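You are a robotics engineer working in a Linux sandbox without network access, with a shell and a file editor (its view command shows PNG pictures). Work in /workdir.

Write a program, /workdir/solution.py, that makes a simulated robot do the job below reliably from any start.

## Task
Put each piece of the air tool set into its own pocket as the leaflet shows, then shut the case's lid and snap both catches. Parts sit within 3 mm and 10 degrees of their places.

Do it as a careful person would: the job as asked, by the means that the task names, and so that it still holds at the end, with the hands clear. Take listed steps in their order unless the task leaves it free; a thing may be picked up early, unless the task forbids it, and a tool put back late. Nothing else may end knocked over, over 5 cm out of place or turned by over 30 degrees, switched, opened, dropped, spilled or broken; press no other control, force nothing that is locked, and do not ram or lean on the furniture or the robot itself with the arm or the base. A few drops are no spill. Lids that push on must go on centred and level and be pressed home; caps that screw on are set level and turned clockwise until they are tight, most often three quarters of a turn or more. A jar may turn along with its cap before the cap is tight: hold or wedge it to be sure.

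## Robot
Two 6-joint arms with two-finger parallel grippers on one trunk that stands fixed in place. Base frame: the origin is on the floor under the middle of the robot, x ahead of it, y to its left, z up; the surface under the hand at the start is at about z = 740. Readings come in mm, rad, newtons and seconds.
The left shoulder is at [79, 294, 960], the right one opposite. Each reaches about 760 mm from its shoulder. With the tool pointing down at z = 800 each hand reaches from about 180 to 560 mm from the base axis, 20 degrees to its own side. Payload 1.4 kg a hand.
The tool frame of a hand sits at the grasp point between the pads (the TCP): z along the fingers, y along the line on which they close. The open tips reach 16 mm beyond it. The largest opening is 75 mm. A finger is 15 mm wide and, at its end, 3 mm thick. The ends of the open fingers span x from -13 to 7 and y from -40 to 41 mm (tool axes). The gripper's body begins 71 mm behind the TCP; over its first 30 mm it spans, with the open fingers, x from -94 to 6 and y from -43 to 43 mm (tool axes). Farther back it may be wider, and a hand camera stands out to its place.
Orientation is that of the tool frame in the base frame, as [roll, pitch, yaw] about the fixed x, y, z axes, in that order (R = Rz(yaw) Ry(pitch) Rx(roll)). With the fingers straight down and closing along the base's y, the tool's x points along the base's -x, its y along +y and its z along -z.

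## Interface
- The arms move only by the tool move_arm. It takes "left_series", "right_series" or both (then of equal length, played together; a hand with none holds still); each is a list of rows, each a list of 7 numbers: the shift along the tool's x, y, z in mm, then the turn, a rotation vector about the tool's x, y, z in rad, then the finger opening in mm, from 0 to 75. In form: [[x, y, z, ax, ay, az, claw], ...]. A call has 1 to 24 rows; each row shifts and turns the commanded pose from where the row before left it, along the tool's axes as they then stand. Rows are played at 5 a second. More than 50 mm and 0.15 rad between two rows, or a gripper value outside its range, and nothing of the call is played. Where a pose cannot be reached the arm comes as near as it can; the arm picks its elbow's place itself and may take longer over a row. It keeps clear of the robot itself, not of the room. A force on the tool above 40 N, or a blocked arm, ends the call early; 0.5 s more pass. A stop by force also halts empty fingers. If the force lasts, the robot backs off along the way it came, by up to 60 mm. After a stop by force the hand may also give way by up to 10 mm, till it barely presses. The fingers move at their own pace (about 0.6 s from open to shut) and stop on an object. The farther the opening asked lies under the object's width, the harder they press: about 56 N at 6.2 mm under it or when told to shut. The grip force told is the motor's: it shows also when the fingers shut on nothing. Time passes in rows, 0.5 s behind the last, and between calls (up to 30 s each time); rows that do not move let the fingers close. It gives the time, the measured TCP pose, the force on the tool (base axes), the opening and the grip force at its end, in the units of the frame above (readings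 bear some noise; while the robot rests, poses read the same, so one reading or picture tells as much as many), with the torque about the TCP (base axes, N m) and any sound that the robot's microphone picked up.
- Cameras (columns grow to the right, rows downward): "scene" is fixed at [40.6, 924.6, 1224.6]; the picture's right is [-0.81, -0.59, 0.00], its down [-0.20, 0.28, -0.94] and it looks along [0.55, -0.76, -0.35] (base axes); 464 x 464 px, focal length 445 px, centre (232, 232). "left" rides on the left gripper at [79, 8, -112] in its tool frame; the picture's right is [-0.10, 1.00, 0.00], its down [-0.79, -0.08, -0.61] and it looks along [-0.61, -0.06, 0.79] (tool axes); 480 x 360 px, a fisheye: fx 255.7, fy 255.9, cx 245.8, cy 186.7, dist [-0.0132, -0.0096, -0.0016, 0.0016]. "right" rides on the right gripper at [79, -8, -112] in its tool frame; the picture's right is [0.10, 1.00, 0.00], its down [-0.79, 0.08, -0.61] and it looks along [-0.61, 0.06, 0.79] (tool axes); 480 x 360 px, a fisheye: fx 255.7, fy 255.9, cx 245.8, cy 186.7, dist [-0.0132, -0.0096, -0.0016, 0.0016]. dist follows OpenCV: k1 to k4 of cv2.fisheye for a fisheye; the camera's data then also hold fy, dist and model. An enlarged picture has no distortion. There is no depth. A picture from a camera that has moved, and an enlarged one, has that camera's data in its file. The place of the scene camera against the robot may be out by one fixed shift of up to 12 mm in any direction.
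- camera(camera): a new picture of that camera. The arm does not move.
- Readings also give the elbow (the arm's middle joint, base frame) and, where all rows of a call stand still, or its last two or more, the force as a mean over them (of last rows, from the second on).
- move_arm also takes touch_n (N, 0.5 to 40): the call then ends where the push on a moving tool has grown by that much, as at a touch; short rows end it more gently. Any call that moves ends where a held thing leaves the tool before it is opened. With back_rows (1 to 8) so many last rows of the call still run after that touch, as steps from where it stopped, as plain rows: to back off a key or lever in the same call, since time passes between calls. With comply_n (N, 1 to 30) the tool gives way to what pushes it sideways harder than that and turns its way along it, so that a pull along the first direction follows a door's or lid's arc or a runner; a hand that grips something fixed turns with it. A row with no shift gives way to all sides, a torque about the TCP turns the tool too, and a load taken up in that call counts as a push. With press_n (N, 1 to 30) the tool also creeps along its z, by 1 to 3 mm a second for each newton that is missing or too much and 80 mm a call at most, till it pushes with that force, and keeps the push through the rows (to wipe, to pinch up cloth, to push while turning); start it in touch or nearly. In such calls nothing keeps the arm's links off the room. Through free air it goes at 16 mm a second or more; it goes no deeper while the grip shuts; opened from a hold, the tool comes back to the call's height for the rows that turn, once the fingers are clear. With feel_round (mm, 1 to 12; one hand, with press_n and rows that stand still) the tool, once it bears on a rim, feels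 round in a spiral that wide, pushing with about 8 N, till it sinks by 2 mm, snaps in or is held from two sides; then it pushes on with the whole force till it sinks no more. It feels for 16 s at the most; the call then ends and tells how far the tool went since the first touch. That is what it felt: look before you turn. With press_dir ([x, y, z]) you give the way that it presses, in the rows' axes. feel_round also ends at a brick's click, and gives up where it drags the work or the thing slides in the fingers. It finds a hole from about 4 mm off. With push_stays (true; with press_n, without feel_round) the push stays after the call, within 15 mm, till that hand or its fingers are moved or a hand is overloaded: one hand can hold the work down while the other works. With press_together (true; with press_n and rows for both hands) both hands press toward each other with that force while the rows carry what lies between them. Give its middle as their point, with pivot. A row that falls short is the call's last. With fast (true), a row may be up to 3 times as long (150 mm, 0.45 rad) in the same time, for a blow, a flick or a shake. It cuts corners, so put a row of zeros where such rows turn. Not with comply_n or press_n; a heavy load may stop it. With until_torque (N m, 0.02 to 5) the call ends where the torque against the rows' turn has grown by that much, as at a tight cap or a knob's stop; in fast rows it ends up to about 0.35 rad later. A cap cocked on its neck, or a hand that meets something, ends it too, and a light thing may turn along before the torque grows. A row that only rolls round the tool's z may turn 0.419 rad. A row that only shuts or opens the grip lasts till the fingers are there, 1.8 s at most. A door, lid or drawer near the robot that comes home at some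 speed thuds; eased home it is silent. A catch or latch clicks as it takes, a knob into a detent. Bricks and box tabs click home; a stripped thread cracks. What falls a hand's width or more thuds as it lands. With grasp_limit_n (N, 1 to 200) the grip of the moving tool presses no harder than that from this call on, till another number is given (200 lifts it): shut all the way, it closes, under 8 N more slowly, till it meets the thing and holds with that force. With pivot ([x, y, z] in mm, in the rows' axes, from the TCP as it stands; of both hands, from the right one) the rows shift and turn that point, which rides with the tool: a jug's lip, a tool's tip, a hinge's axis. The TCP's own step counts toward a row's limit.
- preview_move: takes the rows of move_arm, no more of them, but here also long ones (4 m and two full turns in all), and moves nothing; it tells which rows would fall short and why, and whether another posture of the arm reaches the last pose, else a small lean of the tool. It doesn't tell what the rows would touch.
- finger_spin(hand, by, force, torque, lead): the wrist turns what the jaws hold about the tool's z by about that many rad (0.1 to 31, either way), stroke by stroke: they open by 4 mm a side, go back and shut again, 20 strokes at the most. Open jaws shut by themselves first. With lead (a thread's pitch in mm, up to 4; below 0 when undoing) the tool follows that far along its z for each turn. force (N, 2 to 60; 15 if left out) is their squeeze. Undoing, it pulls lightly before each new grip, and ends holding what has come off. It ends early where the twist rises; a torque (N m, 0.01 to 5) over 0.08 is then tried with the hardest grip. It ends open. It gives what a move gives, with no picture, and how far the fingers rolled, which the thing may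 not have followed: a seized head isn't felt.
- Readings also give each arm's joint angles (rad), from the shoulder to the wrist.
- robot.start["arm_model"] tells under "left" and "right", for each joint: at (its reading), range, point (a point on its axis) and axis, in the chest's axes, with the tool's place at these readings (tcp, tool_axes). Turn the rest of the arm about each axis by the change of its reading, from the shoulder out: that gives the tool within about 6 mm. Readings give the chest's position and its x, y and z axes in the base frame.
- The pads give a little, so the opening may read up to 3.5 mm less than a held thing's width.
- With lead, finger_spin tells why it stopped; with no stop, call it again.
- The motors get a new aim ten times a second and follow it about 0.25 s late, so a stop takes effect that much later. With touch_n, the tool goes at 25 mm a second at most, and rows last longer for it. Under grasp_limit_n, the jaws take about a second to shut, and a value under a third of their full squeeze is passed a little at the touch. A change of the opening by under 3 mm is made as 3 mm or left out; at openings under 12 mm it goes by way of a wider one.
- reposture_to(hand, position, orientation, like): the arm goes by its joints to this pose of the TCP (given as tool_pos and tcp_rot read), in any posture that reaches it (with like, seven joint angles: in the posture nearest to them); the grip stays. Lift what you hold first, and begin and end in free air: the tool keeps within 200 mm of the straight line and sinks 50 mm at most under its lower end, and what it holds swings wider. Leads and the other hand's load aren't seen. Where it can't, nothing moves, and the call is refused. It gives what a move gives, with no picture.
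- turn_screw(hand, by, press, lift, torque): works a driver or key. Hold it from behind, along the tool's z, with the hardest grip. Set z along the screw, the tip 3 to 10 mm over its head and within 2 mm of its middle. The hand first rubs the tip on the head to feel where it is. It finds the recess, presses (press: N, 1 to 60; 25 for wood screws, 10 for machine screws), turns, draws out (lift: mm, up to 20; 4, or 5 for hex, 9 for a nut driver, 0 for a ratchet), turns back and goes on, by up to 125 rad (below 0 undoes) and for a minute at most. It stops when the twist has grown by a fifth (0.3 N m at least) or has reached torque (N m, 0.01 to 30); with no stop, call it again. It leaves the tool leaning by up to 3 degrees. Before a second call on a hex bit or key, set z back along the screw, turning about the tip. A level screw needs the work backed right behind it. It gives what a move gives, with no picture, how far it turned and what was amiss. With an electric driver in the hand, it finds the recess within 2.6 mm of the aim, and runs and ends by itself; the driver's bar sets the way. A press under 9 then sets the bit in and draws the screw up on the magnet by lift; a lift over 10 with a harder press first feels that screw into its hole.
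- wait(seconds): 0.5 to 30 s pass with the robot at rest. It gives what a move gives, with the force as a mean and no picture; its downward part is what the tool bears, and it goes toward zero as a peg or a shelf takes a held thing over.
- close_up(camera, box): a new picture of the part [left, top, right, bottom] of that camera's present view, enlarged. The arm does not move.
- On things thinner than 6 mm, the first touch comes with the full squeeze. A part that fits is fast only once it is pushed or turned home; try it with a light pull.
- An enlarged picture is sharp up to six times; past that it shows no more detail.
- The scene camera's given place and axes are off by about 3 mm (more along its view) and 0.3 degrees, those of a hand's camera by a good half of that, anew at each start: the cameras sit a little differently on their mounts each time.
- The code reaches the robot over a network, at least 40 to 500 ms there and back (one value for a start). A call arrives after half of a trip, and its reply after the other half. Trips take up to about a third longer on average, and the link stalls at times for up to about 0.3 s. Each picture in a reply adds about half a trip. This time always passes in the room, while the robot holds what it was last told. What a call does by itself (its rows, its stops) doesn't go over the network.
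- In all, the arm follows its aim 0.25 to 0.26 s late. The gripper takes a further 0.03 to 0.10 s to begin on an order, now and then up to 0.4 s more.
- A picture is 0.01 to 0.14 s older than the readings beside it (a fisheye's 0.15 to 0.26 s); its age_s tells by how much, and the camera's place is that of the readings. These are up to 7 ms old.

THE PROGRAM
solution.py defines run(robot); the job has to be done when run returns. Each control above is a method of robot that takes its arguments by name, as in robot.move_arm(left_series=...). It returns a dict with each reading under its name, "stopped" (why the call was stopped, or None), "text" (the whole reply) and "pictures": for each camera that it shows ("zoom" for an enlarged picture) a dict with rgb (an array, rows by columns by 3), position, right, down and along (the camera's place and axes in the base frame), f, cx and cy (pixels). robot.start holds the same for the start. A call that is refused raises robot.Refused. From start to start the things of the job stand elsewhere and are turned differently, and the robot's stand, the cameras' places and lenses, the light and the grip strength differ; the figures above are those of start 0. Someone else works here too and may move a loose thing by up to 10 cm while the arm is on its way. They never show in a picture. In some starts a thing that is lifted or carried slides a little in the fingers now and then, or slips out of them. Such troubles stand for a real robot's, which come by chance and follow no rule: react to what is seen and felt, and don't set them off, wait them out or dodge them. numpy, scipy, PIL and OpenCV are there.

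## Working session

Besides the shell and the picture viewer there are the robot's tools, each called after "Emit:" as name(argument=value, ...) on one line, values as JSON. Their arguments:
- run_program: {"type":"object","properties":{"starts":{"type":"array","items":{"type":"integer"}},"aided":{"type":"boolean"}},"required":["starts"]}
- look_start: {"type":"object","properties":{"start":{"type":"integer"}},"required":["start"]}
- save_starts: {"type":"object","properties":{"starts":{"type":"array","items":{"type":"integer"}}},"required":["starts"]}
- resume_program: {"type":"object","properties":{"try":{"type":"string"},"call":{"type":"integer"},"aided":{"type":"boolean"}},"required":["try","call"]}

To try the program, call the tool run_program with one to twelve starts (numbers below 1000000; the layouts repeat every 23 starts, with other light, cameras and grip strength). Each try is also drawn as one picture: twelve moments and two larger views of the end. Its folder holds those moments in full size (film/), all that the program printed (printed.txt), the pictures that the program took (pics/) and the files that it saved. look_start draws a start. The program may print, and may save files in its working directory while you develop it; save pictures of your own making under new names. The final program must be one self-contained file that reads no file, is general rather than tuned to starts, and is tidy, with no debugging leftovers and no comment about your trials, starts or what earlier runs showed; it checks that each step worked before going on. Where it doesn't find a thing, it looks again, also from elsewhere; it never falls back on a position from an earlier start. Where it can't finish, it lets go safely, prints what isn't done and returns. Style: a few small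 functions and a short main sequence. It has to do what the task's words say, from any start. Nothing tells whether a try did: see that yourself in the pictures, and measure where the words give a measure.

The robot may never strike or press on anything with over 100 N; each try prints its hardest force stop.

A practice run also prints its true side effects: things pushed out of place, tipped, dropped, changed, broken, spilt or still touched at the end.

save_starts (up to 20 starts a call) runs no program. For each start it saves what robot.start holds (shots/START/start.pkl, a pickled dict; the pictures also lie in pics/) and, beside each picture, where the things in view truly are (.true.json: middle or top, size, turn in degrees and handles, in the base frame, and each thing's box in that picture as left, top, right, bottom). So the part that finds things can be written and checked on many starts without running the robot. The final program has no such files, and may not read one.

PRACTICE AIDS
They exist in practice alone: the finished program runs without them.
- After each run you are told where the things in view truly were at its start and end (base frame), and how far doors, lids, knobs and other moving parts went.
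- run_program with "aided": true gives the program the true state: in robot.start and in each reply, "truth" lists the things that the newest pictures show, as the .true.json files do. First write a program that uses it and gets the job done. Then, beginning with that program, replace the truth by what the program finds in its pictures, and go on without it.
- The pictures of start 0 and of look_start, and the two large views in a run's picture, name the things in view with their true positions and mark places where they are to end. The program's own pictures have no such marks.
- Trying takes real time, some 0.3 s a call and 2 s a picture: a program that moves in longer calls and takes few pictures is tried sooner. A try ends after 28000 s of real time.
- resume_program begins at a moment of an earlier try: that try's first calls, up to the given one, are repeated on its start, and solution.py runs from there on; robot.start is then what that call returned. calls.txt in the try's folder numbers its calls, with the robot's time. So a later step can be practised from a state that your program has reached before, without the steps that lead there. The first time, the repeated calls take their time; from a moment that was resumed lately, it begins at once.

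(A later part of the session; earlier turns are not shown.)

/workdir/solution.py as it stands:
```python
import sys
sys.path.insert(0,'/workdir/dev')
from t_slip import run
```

View /workdir/runs/033_start11/film.png

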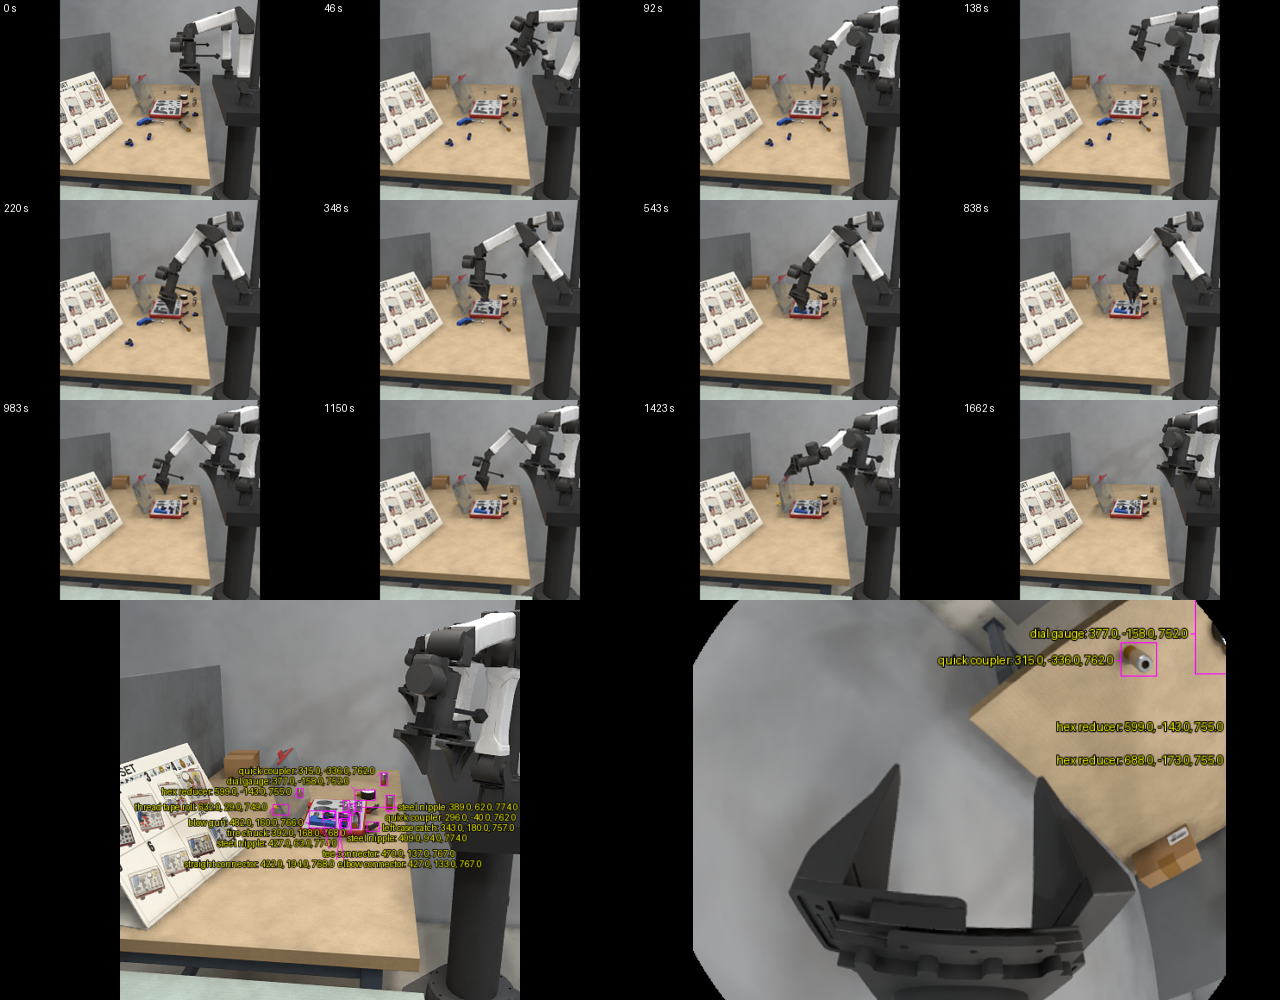

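```bash
cd /workdir && ls && wc -l src/*.py && cat build.py && ls dev && cat dev/hook.py
```

```text
build.py
dev
n
pics
py
runs
shots
solution.py
src
start0
tmp
   89 src/a_base.py
  274 src/b_models.py
  355 src/c_vision.py
  182 src/d_arm.py
  275 src/e_plan.py
  164 src/f_find.py
  139 src/g_grasp.py
  143 src/h_handle.py
   92 src/i_lid.py
  166 src/j_main.py
 1879 total
"""build.py final | build.py dev NAME (runs dev/NAME.py:run with logging)"""
import sys,glob
src=''.join(open(f).read() for f in sorted(glob.glob('/workdir/src/*.py'))).rstrip()+'\n'
open('/workdir/dev/main.py','w').write(src)
if len(sys.argv)>1 and sys.argv[1]=='final': open('/workdir/solution.py','w').write(src)
elif len(sys.argv)>2:
    open('/workdir/solution.py','w').write(f"import sys\nsys.path.insert(0,'/workdir/dev')\nfrom {sys.argv[2]} import run\n")
print(src.count('\n'),'lines')
__pycache__
calib.py
casefit.py
data.py
det.py
ed.py
fake.py
hook.py
lib.py
main.py
mc.py
offline.py
rep.py
shapefit.py
t_a.py
t_catch.py
t_data.py
t_drop.py
t_feel.py
t_firm.py
t_fric.py
t_full.py
t_lid.py
t_probe.py
t_settle.py
t_slip.py
t_str.py
"""dev-only logging round main"""
import sys,pickle,time,traceback; sys.path.insert(0,'/workdir/dev')
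import numpy as np, main
from numpy.linalg import inv,norm
np.set_printoptions(precision=1,suppress=True,linewidth=200)
LOG=[]; F=None; STATE={}
def say(*a,show=False):
    global F
    if F is None: F=open('notes.txt','w')
    s=' '.join(f'{v:.2f}' if isinstance(v,(float,np.floating)) else str(v) for v in a)
    F.write(f"[{STATE.get('n',0)}] {s}\n"); F.flush()
    if show: print(s)
class Spy:
    def __init__(s,robot): s._r=robot; s.start=robot.start; s.Refused=robot.Refused; STATE.update(n=0,pic=0,last=robot.start); LOG.append(dict(kind='start',start=robot.start))
    def __getattr__(s,name):
        f=getattr(s._r,name)
        def g(**kw):
            r=f(**kw); STATE['n']+=1
            if r.get('pictures'): STATE['pic']+=1
            if name in('move_arm','reposture_to','wait'):
                STATE['last']=r
                LOG.append(dict(kind='move',n=STATE['n'],kw=kw,r={k:v for k,v in r.items() if k!='pictures'}))
                extra=[l for l in r['text'].split('\n') if not l.startswith(('time','left_','right_','chest','left joints','right joints'))]
                if extra or r['stopped']: say('   reply:',r['stopped'],extra)
            if r.get('truth'): STATE['truth']=r['truth']
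            return r
        return g
_look=main.Arm.look
def look(self,*a,**k):
    v=_look(self,*a,**k); v.pic=STATE['pic']
    LOG.append(dict(kind='look',n=STATE['n'],pic=v.pic,side=self.side,camera=v.camera,tool=self.tool,gap=self.gap,motors=self.motors,command=self.command,play=self.play,errors=self.errors,
        picture={k:x for k,x in v.picture.items() if k!='rgb'},truth=STATE.get('truth'),tag=STATE.get('tag') or sys._getframe(1).f_code.co_name,load=(self.load.kind.name,self.grip) if self.load else None))
    return v
main.Arm.look=look
def scene(robot,box=None):
    r=robot.camera(camera='scene') if box is None else robot.close_up(camera='scene',box=box)
    return r['pictures']['scene' if box is None else 'zoom']
def scene_at(robot,point,radius):
    if 'scene' not in STATE: STATE['scene']=robot.start.get('pictures',{}).get('scene') or scene(robot)
    p=STATE['scene']; v=main.View(p,main.camera_pose(p)); c=v.project(np.array(point,float)); h=max(20,p['f']*radius/np.linalg.norm(point-v.eye))
    c=np.clip(c,h,464-h); return scene(robot,[int(x) for x in np.r_[c-h,c+h]])
def wrap(fn):
    def run(robot):
        t=time.time()
        try: fn(Spy(robot))
        except Exception: s=traceback.format_exc(); say(s); print(s.strip().split("\n")[-1][:200])
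        finally:
            pickle.dump(LOG,open('log.pkl','wb')); say('real',time.time()-t,'cpu',time.process_time(),'calls',STATE['n'],'pics',STATE['pic'],show=True)
    return run

import copy,os,glob
def checkpoint(site,name):
    robots=[a.robot for a in site.arms]
    for a in site.arms: a.robot=None
    pickle.dump((site,STATE['n']),open(f'ck_{name}.pkl','wb'))
    for a,r in zip(site.arms,robots): a.robot=r
    say('checkpoint',name,STATE['n'])
def restore(robot,run,name):
    site,n=pickle.load(open(sorted(glob.glob(f'/workdir/runs/{run}*/ck_{name}.pkl'),key=len)[0],'rb')); STATE['n']=n
    site.handled=getattr(site,'handled',[])
    for a in site.arms: a.robot=robot; a.sinks=getattr(a,'sinks',1.0)
    if site.home is None: site.home=site.case
    for p in site.loose+site.packed+site.handled+[a.load for a in site.arms if a.load]: p.kind=next(k for k in main.KINDS if k.name==p.kind.name)
    for a in site.arms:
        if a.grasp: a.grasp.kind=next(k for k in main.KINDS if k.name==a.grasp.kind.name)
    return site

def trace(name,fmt,before=None):
    if not hasattr(main,name): return
    f=getattr(main,name)
    def g(*a,**k):
        if before: before(*a,**k)
        r=f(*a,**k)
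        if fmt: fmt(r,*a,**k)
        return r
    setattr(main,name,g)
deg=np.degrees
def tw(T): t=main.twist(T); return np.r_[t[:3],deg(t[3:])]
def truth(name,near=None):
    ts=[t for t in STATE.get('truth') or [] if name in t['name']]
    return min(ts,key=lambda t:0 if near is None else norm(np.array(t['centre'])-near)) if ts else None
def true_in_case(part):
    c=truth('air tool case') or STATE.get('truecase'); STATE['truecase']=c; t=truth(part.kind.name,part.middle)
    if not(c and t): return ''
    return f"TRUE {np.array(t['centre'])-c['centre']-[0,0,12]} yaw {t['yaw']+90:.0f} tilt {t['tilt']} case {c['centre'][:2]} {c['yaw']}"
_fit=main.fit
def fit(view,shape,guess,*a,**k):
    T,m=_fit(view,shape,guess,*a,**k); name=next((x.name for x in main.KINDS if x.shape is shape),'case' if shape is None else 'other')
    LOG.append(dict(kind='fit',n=STATE['n'],pic=STATE['pic'],name=name,T=T,guess=guess,met=m,caller=sys._getframe(1).f_code.co_name)); STATE['met']=float(m); STATE['fits']=STATE.get('fits',[])+[m]; return T,m
main.fit=fit
def _b(arm,*a,**k):
    STATE['fits']=[]
    if k.get('fresh'): STATE['nom']=arm.grip
trace('see_load',lambda r,arm,*a,**k: say('  load pic',STATE['pic'],'met',float(max(STATE['fits'])),'n',len(STATE['fits']),'gap',arm.gap,'grip',tw(arm.grip@STATE.get('hold',np.eye(4)))),_b)
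def _sp(r,site,view):
    arm=next((a for a in site.arms if a.load),None)
    if not arm or 'place' not in STATE: return
    place=STATE['place']; P=inv(r)@arm.tool@arm.grip; m=tw(inv(place)@P)
    say('    case met',STATE['met'],'miss',m,'z',P[2,3],'znom',(inv(r)@arm.tool@STATE['nom'])[2,3],'mid',main.apply(P,arm.load.kind.shape.middle),true_in_case(arm.load)[:48])
trace('sight_case',_sp)
def _ins(site,arm,place): STATE['place']=inv(site.case)@place; T=place@inv(arm.grip); say(' INSERT yaw',round(main.heading(T@main.turned(main.Z,180))),'pitch',round(main.tilt(T))-180,'q',arm.inverse(T).round(2).tolist(),'z',STATE['place'][2,3])
trace('insert',None,_ins)
trace('set_down',None,lambda site,grasp,place: say(' SET DOWN',place[:2,3],main.heading(place),'tilt',round(main.tilt(place))))
def _pick(site,part,grasp):
    STATE['hold']=grasp.hold; T=part.pose@grasp.hold
    say('PICK',part.kind.name,grasp.arm.side,part.middle,'z0',part.pose[2,3]-740,'yaw',round(main.heading(T@main.turned(main.Z,180))),'pitch',round(np.degrees(np.arctan2(T[2,0],-T[2,2]))),'tilt',round(main.tilt(part.pose)),'w',grasp.width,'t',STATE['last'].get('time'))
trace('pick',None,_pick)
trace('look_again',lambda r,site,arm,part: say('  again pic',STATE['pic'],part.kind.name,r and (part.middle-STATE['was'][0],round(main.heading(part.pose)-STATE['was'][1]))),lambda site,arm,part: STATE.update(was=(part.middle,main.heading(part.pose))))

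def _seat(r,site,arm,part):
    f=LOG[-1]; say('  SEATED' if part in site.packed else '  NOT SEATED','pic',STATE['pic'],part.kind.name,'met',float(f['met']),tw(inv(f['guess'])@f['T'])[[0,1,5]],'mid',main.apply(part.seat,part.kind.shape.middle),true_in_case(part)[:48])
trace('confirm',_seat)
trace('survey',lambda r,site,*a,**k: say('SURVEY pic',STATE['pic'],a,k,'missing',[(x.name,n-sum(p.kind is x for p in site.loose)) for x,n in site.counts().items() if n>sum(p.kind is x for p in site.loose)]))
trace('relocate_case',lambda r,site,arm: say('RELOCATE pic',STATE['pic'],arm.side,'met',STATE['met'],site.case[:2,3],main.heading(site.case)))
trace('swing_lid',None,lambda site,a,*_: say('SWING',site.holder.side,site.lid,a,'gap',site.holder.gap))
trace('snap',lambda r,*a: say('SNAPPED'))
trace('judge',lambda r,site,views,kind,spot: say('JUDGE pic',STATE['pic'],kind.name,spot,r,STATE.pop('F',''),'loose',[(p.middle,round(main.tilt(p.pose))) for p in site.loose if p.kind is kind and not p.stands],'TRUE',(truth(kind.name,spot) or {}).get('centre'),(truth(kind.name,spot) or {}).get('tilt')))
trace('fallen_poses',lambda r,*a: STATE.update(F=[(round(float(m),2),round(main.tilt(T))) for m,T in r[:3]]))
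trace('suspects',lambda r,site,view,kind,centre,reach: say('SUSPECTS pic',STATE['pic'],kind.name,centre,STATE.pop('F',''),r))
def _ck(name):
    def f(site,*a,**k):
        STATE['site']=site; checkpoint(site,str(STATE['n']))
    return f
trace('advance',None,_ck('a')); trace('recover',None,_ck('r')); trace('shut_lid',None,_ck('s')); trace('review',None,_ck('v'))
main.print=lambda *a: say('>>',*a,show=True)
```

```bash
cd /workdir && cat src/a_base.py src/b_models.py
```

```text
"""Pack the air tool set into its case, shut the lid and snap both catches.

Lengths are in mm. A pose is a 4 x 4 matrix, in the base frame unless its use says otherwise.
"""
import contextlib
import itertools
import math
from dataclasses import dataclass, field, replace

import cv2
import numpy as np
from numpy.linalg import inv, norm
from scipy import fft
from scipy.ndimage import map_coordinates
from scipy.optimize import least_squares
from scipy.spatial import ConvexHull
from scipy.spatial.transform import Rotation

TABLE = 740.0
X, Y, Z = np.eye(3)


class Trouble(Exception):
    """A step did not go as planned."""


# ---------------------------------------------------------------- geometry

def pose(shift=(0, 0, 0), turn=(0, 0, 0)):
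    """A pose from a shift and a rotation vector in radians."""
    angle = math.hypot(*turn)
    x, y, z = (float(part) / (angle or 1) for part in turn)
    c, s, k = math.cos(angle), math.sin(angle), 1 - math.cos(angle)
    return np.array([(x * x * k + c, x * y * k - z * s, x * z * k + y * s, shift[0]),
                     (x * y * k + z * s, y * y * k + c, y * z * k - x * s, shift[1]),
                     (x * z * k - y * s, y * z * k + x * s, z * z * k + c, shift[2]), (0, 0, 0, 1)], float)


def turned(axis, degrees):
    return pose(turn=axis * math.radians(degrees))


def apply(T, points):
    return np.asarray(points, float) @ T[:3, :3].T + T[:3, 3]


def twist(T):
    """The shift and the rotation vector of a pose, as six numbers."""
    return np.r_[T[:3, 3], cv2.Rodrigues(T[:3, :3])[0].ravel()]


def blend(A, B, share):
    """The pose that share of the straight way from A to B."""
    step = twist(inv(A) @ B) * share
    return A @ pose(step[:3], step[3:])


def distance(A, B):
    return norm(A[:3, 3] - B[:3, 3])


def merit_of(entry):
    return entry[0]


def heading(T):
    return np.degrees(np.arctan2(T[1, 0], T[0, 0]))


def tilt(T):
    return np.degrees(np.arccos(np.clip(T[2, 2], -1, 1)))


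def unit(vectors):
    return vectors / (norm(vectors, axis=-1, keepdims=True) + 1e-12)


def ramp(value, low, high):
    return np.clip((value - low) / (high - low), 0, 1)


def hand(point, yaw=0, pitch=0, roll=0):
    """A tool pose. Pitch 0 points the fingers down, a negative one tips them toward the yaw; roll tips the jaws."""
    return pose(point) @ turned(Z, yaw) @ turned(X, roll) @ turned(Y, 180 + pitch)


def raised(T, height):
    return pose(Z * height) @ T


# ---------------------------------------------------------------- shapes of the gripper, the case and the parts

BLACK, BLUE, BRASS, GREY, HOLE, CHROME = range(6)     # chrome mirrors the table and has no outline to go by


def circle(radius, centre=(0, 0), sides=32, first=0, last=360):
    angles = np.radians(np.linspace(first, last, sides, endpoint=last - first < 360))
    return centre + radius * np.c_[np.cos(angles), np.sin(angles)]


def prism(outline, low, high):
    return np.array([(x, y, z) for x, y in outline for z in (low, high)])


def block(xs, ys, zs):
    return np.array(list(itertools.product(xs, ys, zs)), float)


def post(radius, low, high, top_radius=None, sides=32):
    """An upright cylinder or cone."""
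    ends = (radius, low), (top_radius or radius, high)
    return np.array([(x, y, z) for r, z in ends for x, y in circle(r, sides=sides)])


def rod(radius, start, end, height, yaw=0):
    """A lying cylinder that runs outward along the yaw."""
    return apply(raised(turned(Z, yaw), height) @ turned(Y, 90), post(radius, start, end, sides=24))


def rounded(solid, radius):
    """A solid grown by a ball."""
    points = (solid[:, None] + radius * unit(block(*[(-1, 0, 1)] * 3))).reshape(-1, 3)
    return points[ConvexHull(points).vertices]


def skin(solid, step):
    """Points spread over the surface of a convex solid."""
    points = []
    for corners in solid[ConvexHull(solid).simplices]:
        n = int(norm(corners - np.roll(corners, 1, 0), axis=1).max() / step) + 1
        points += [np.array([i, j, n - i - j]) @ corners / n for i in range(n + 1) for j in range(n + 1 - i)]
    points = np.array(points)
    return np.vstack([solid, points[np.unique(np.round(points / step), axis=0, return_index=True)[1]]])


class Shape:
    """A thing made of coloured convex solids."""

    def __init__(self, *pieces):
        self.colours = np.array([colour for colour, _ in pieces])
        self.solids = [solid for _, solid in pieces]
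        self.points = np.vstack(self.solids)
        self.low, self.high = self.points.min(0), self.points.max(0)
        self.middle, self.radius = (self.low + self.high) / 2, norm(self.high - self.low) / 2
        planes = [np.unique(ConvexHull(solid).equations.round(4), axis=0) for solid in self.solids]
        self.planes = np.vstack(planes)
        self.firsts = np.cumsum([0] + [len(p) for p in planes[:-1]])

    def apart(self, points):
        """Roughly how far the nearest of the points lies outside."""
        return np.maximum.reduceat(points @ self.planes[:, :3].T + self.planes[:, 3], self.firsts, axis=1).min()

    def cast(self, eye, targets):
        """The first solid on each ray (-1 for none) and its depth, which is 1 at the target."""
        along = (targets - eye) @ self.planes[:, :3].T + 1e-9
        cut = -(self.planes[:, :3] @ eye + self.planes[:, 3]) / along
        enter = np.maximum.reduceat(np.where(along < 0, cut, 0), self.firsts, axis=1)
        leave = np.minimum.reduceat(np.where(along > 0, cut, np.inf), self.firsts, axis=1)
        depth = np.where(enter < leave, enter, np.inf)
        return np.where(np.isfinite(depth.min(1)), depth.argmin(1), -1), depth.min(1)

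    def edges(self, eye):
        """Points, tangents and outward normals of the outlines and colour borders that show from the eye."""
        sight = unit(self.middle - eye)
        across = np.linalg.svd(sight[None])[2][1:].T
        step = self.radius / 35
        points, tangents, normals, owners = [], [], [], []
        for index, solid in enumerate(self.solids):
            flat = (solid - eye) @ across / ((solid - eye) @ sight)[:, None] * norm(self.middle - eye)
            loop = cv2.convexHull(flat.astype(np.float32), returnPoints=False).ravel()
            loop = np.r_[loop, loop[0]]
            run = np.r_[0, np.cumsum(norm(np.diff(flat[loop], axis=0), axis=1))]
            at = np.interp(np.arange(step / 2, run[-1], step), run, np.arange(len(loop)))
            a, b = solid[loop[at.astype(int)]], solid[loop[at.astype(int) + 1]]
            normal = unit(np.cross(b - a, a - eye))
            points.append(a + (b - a) * (at % 1)[:, None])
            tangents.append(unit(b - a))
            normals.append(normal * np.sign(np.sum(normal * (a - solid.mean(0)), 1))[:, None])
            owners.append(np.full(len(at), index))
        points, tangents, normals, owners = map(np.concatenate, (points, tangents, normals, owners))
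        inside, outside = (self.cast(eye, points + normals * side)[0] for side in (-0.25, 0.5))
        shows = (inside == owners) & ((outside < 0) | (self.colours[outside] != self.colours[owners]))
        shows &= self.colours[owners] != CHROME
        return points[shows], tangents[shows], normals[shows]


# The gripper, in the tool frame. The finger is the one on the +y side, with the jaws shut.
FINGER = [np.vstack([block(xs, (0, thick), [z]) for xs, thick, z in levels]) for levels in (
    (((-6.5, 4.7), 2.2, 16), ((-18.5, 5.3), 4, 4), ((-33, 5.5), 7, -12)),
    (((-33, 5.5), 7, -12), ((-55, 6), 17, -37)),
    (((-55, 6), 17, -37), ((-94, 6), 23.5, -52), ((-94, 6), 23.5, -71)))]
PALM = [block((-96, 6), (-43, 43), (-92, -71)), block((-96, -76), (-15, 15), (-110, -90)),
        block((-72, -16), (-28, 28), (-200, -90)), block((-16, 75), (-14, 14), (-129, -117)),
        apply(pose((79, 0, -112)) @ turned(Y, -37.7), block((-11, 11), (-21, 21), (-22, 0)))]
BULK = np.vstack([*PALM, FINGER[2] + Y * 30, -(FINGER[2] + Y * 30) * (-1, 1, -1)])
FINGER_SKIN = np.vstack([skin(solid, step) for solid, step in zip(FINGER, (4, 8, 12))])
PALM_SKIN = np.vstack([skin(solid, 14) for solid in PALM])
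WRIST_SKIN = np.vstack([skin(solid, 25) for solid in (rod(31, 0, 93, -74), block((-40, 32), (-36, 36), (-45, 32)))])


def both_fingers(points, gap):
    return [(points + Y * gap / 2) * (1, side, 1) for side in (1, -1)]


# The case, in its own frame: the origin is the middle of the foam's top, x points to the hinge and y to the left.
FOAM_HEIGHT = 24.0
HINGE = pose((90.3, 0, 0))
LID_OPEN = 108.0
TAB, TAB_WIDTH = np.array([-192, 0, 15]), 50      # where the lid's tab is pinched, in the lid's frame
CATCHES = [pose((-95.3, y, -15)) for y in (85, -85)]
FOAM_OUTLINES = [np.array(outline, float) for outline in (
    [(81.8, 138), (81.8, -138), (-81.7, -138), (-81.7, 138)],
    [(68.6, 108.9), (68.6, 63.2), (64.6, 63.2), (64.6, 0.4), (49, 0.4), (49, 63.2), (45, 63.2), (45, 68.7),
     (5.6, 80.3), (-8.6, 104.1), (-8.6, 127.2), (53.7, 113.5)],
    [(35.4, 66.2), (35.4, 16.3), (16.6, 16.3), (16.6, 31.8), (1.2, 31.8), (1.2, 50.7), (16.6, 50.7), (16.6, 66.2)],
    [(-8.3, 53.8), (-8.3, 19.3), (-27.2, 19.3), (-27.2, 34.9), (-42.6, 34.9), (-42.6, 53.8)],
    [(-20.2, 123.1), (-20.2, 73.3), (-39.1, 73.3), (-39.1, 123.1)],
    [(-51.4, 128.1), (-51.4, 17.3), (-71.7, 17.3), (-71.7, 128.1)],
    [*circle(26.2, (45.9, -37.8), 23, -164.6, 164.6), (-0.7, -30.8), (-0.7, -44.7)],
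    circle(25.25, (45.8, -101.8)),
    *(circle(8.05, centre) for centre in ((-43.6, -1.8), (-24.6, -32.8), (-62.5, -32.8))),
    *(circle(12.75, (x, -71.85), 6) for x in (-11.7, -58.5)),
    *(circle(12.65, (x, -111.9)) for x in (-11.7, -58.5)))]

TRAY = Shape((BLACK, block((-88, 98), (-144, 144), (-FOAM_HEIGHT, 1))),
             *((BLACK, apply(catch, block((-33, 6), (-21, 21), (-9, 24)))) for catch in CATCHES))
LID = Shape((GREY, block((-177, 0), (-142, 142), (0, 36))))


def foam_edges():
    """Points, tangents and normals along the foam's edges; the normals point into the foam."""
    rows = []
    for index, outline in enumerate(FOAM_OUTLINES):
        inward = np.sign(cv2.contourArea(outline.astype(np.float32), True)) * (-1 if index else 1)
        for a, b in zip(outline, np.roll(outline, -1, 0)):
            n, (tx, ty) = int(norm(b - a) / 2) + 1, unit(b - a)
            rows += [[(*(a + (b - a) * (i + 0.5) / n), 0), (tx, ty, 0), (-ty * inward, tx * inward, 0)]
                     for i in range(n)]
    return tuple(np.array(rows).transpose(1, 0, 2))


FOAM_EDGES = foam_edges()


def lid_frame(angle):
    """The lid in the case's frame; shut, it has the case's axes, with the origin on the hinge."""
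    return HINGE @ turned(Y, angle)


class Kind:
    """A sort of part. Its frame has the case's axes once it is seated, and the origin level with its underside.

    seats are its places in the case, depth below the foam's top. It looks the same every period degrees (0 if round).
    falls are the turns after which it can rest and looks different; rolls tells that it is round about its y axis.
    """

    def __init__(self, name, seats, depth, period, grips, *pieces, falls=(), rolls=False):
        self.name, self.period, self.grips, self.depth, self.rolls = name, period, grips, depth, rolls
        self.seats = [pose((*seat, -depth)) for seat in seats]
        self.shape = Shape(*pieces)
        self.radius = self.shape.radius
        self.yaw_step = min(20, 750 / self.radius)
        self.skin = np.vstack([skin(solid, 9)[::3] for solid in self.shape.solids])
        blocks = self.shape.solids if self.radius > 50 else [self.shape.points]
        self.boxes = [(solid.min(0), solid.max(0)) for solid in blocks]
        self.stances = [pose(), *falls]
        sizes = np.array([np.prod(np.sort(np.ptp(solid, axis=0))[1:]) for solid in self.shape.solids])
        self.areas = np.array([sizes[self.shape.colours == colour].sum() for colour in (BLACK, BLUE, BRASS)])

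    def resting(self, turn):
        """The pose of the turned part with its middle above the origin and its underside level with it."""
        T = turn @ pose(-self.shape.middle)
        return raised(T, -apply(T, self.shape.points)[:, 2].min())


def flats(spot, angles, width, cost=0, spare=13):
    """Grips across parallel sides, each as (frame, width, opening, cost).

    The frame lies between the fingertips with x along the closing line. Skewed ones serve where no other does.
    """
    return [(pose(spot) @ turned(Z, angle + skew), width, width + spare, cost + abs(skew) * 0.5)
            for angle in angles for skew in (0, -11, 11, -22, 22)[:5 if width < 25 else 3]]


def all_round(height, width, cost=0):
    return [(pose(Z * height) @ turned(Z, angle), width, width + 13, cost) for angle in range(0, 180, 10)]


def connector(*yaws):
    pieces = [(BLACK, rounded(block((-4.4, 4.4), (-4.4, 4.4), (3.85, 12.65)), 3.5))]
    for yaw in yaws:
        pieces += [(BLACK, rod(8.2, 5.5, 20.8, 8.25, yaw)), (BLUE, rod(7.95, 20.8, 24, 8.25, yaw)),
                   (HOLE, rod(3.75, 24, 24.05, 8.25, yaw))]
    return pieces


ON_SIDE, UPSIDE_DOWN = turned(X, 90), turned(X, 180)

# In the leaflet's order.
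KINDS = [
    Kind('straight connector', [(-29.65, 98.2)], 5.2, 180,
         flats((0, 0, 6.5), [0], 16.4) + flats((0, 0, 7), [90], 48)
         + flats((0, 13, 5), [0], 16.4, 3) + flats((0, -13, 5), [0], 16.4, 3), *connector(90, -90), rolls=True),
    Kind('elbow connector', [(-17.75, 44.2)], 5.2, 360,
         flats((-8, 0, 7), [0], 32) + flats((0, -8, 7), [90], 32)
         + flats((0, -19, 5), [0], 16.4, 3) + flats((-19, 0, 5), [90], 16.4, 3), *connector(-90, 180)),
    Kind('tee connector', [(26, 41.25)], 5.2, 360,
         flats((-8, 0, 7), [0], 32) + flats((0, 0, 7), [90], 48) + flats((-19, 0, 5), [90], 16.4, 3)
         + flats((0, -19, 5), [0], 16.4, 3) + flats((0, 19, 5), [0], 16.4, 3), *connector(90, -90, 180)),
    Kind('tire chuck', [(-61.55, 72.7)], 6, 360,
         flats((0, 0, 5.7), [0], 12) + flats((0, 18, 5.7), [0], 12, 3) + flats((0, -18, 5.7), [0], 12, 3),
         (BRASS, rod(9.1, 39.8, 54.2, 9, 90)), (CHROME, rod(6, -36.8, 39.8, 9, 90)),
         (BLACK, rod(9.1, 36.8, 54.2, 9, -90)), rolls=True),
    Kind('blow gun', [(56.8, 64.2)], 9, 360,
         flats((-29, 41.7, 9), [75.7], 21.7, spare=9) + flats((0, -7, 5), [0], 13.6, 1)
         + flats((0, -7, 7), [0], 13.6, 4),
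         (BLUE, rounded(block((-6.9, 6.9), (3.5, 39.1), (3.5, 18.5)), 3.5)),
         (BLUE, rounded(prism([(-59.3, 42.1), (-59.3, 56.4), (0, 26), (0, 42.2)], 3.5, 18.5), 3.5)),
         (BLACK, prism([(-49.3, 17), (-48.3, 21.6), (-10.5, 5.1), (-10.5, 13.6)], 4.1, 17.9)),
         (GREY, rod(6.8, 0, 10.1, 11, -90)), (GREY, rod(3.9, 10.1, 50.3, 11, -90)),
         (GREY, np.vstack([rod(5.35, 50.3, 58.3, 11, -90), rod(2.8, 58.3, 61.8, 11, -90)])),
         falls=[turned(Y, 90), UPSIDE_DOWN]),
    Kind('steel nipple', [(-24.6, -32.8), (-62.5, -32.8), (-43.6, -1.8)], 10, 60,
         flats((0, 0, 11), [30, 90, 150], 16.4) + all_round(28, 10.7, 5),
         (GREY, post(7.15, 0, 11.1)), (GREY, post(9.5, 11.1, 20.7, sides=6)), (GREY, post(6, 20.7, 26.6)),
         (GREY, post(4, 26.6, 41)), (GREY, np.vstack([post(5.35, 33.1, 34.5), post(4, 31.3, 36.3)])),
         (BLACK, post(2.3, 41, 41.05)), falls=[ON_SIDE]),
    Kind('tape roll', [(45.8, -101.8)], 6, 0, all_round(9, 48) + all_round(12, 48, 4),
         (BRASS, post(24, 0, 1.3)), (GREY, post(22, 1.3, 16.7)), (BRASS, post(24, 16.7, 18)),
         (HOLE, post(12.4, 18, 18.05)), falls=[ON_SIDE]),
    Kind('dial gauge', [(45.9, -37.8)], 9.5, 360, all_round(11, 50) + all_round(16, 50, 3),
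         (BLACK, np.vstack([post(25, 1, 22.8), post(24.1, 0, 24)])), (GREY, post(21.85, 24, 24.05)),
         (BRASS, block((-36, -24.5), (-5.75, 5.75), (3.5, 15))), (BRASS, rod(4.9, 36, 46.3, 9.2, 180)),
         falls=[ON_SIDE @ turned(Z, 26), ON_SIDE @ turned(Z, 154), UPSIDE_DOWN]),
    Kind('hex reducer', [(-11.7, -71.85), (-58.5, -71.85)], 7, 60,
         flats((0, 0, 7), [30, 90, 150], 20.6) + all_round(20, 13.2, 2),
         (BRASS, np.vstack([post(11.95, 0.9, 15.6, sides=6), post(10.75, 0, 16.8, sides=6)])),
         (BRASS, post(6.6, 15.6, 30)), (BLACK, post(3.85, 30, 30.05)), falls=[ON_SIDE, UPSIDE_DOWN]),
    Kind('quick coupler', [(-11.7, -111.9), (-58.5, -111.9)], 15.5, 0, all_round(22, 25.4) + all_round(31, 25.4, 3),
         (BRASS, post(11.35, 0, 20)), (GREY, np.vstack([post(12.7, 20, 40), post(10.5, 43, 44)])),
         (HOLE, post(5.9, 44, 44.05)), falls=[ON_SIDE, UPSIDE_DOWN])]


@dataclass(eq=False)
class Part:
    kind: Kind
    pose: np.ndarray
    seat: np.ndarray = None     # its pose in the case's frame, once it is packed

    @property
    def middle(self):
        return apply(self.pose, self.kind.shape.middle)

    @property
    def lean(self):
        """0 the right way up, 90 on its side and 180 upside down."""
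        return 90 * round(tilt(self.pose) / 90)

    @property
    def stands(self):
        """Whether it is the right way up on the table."""
        return tilt(self.pose) < 3 and abs(self.pose[2, 3] - TABLE) < 2
```

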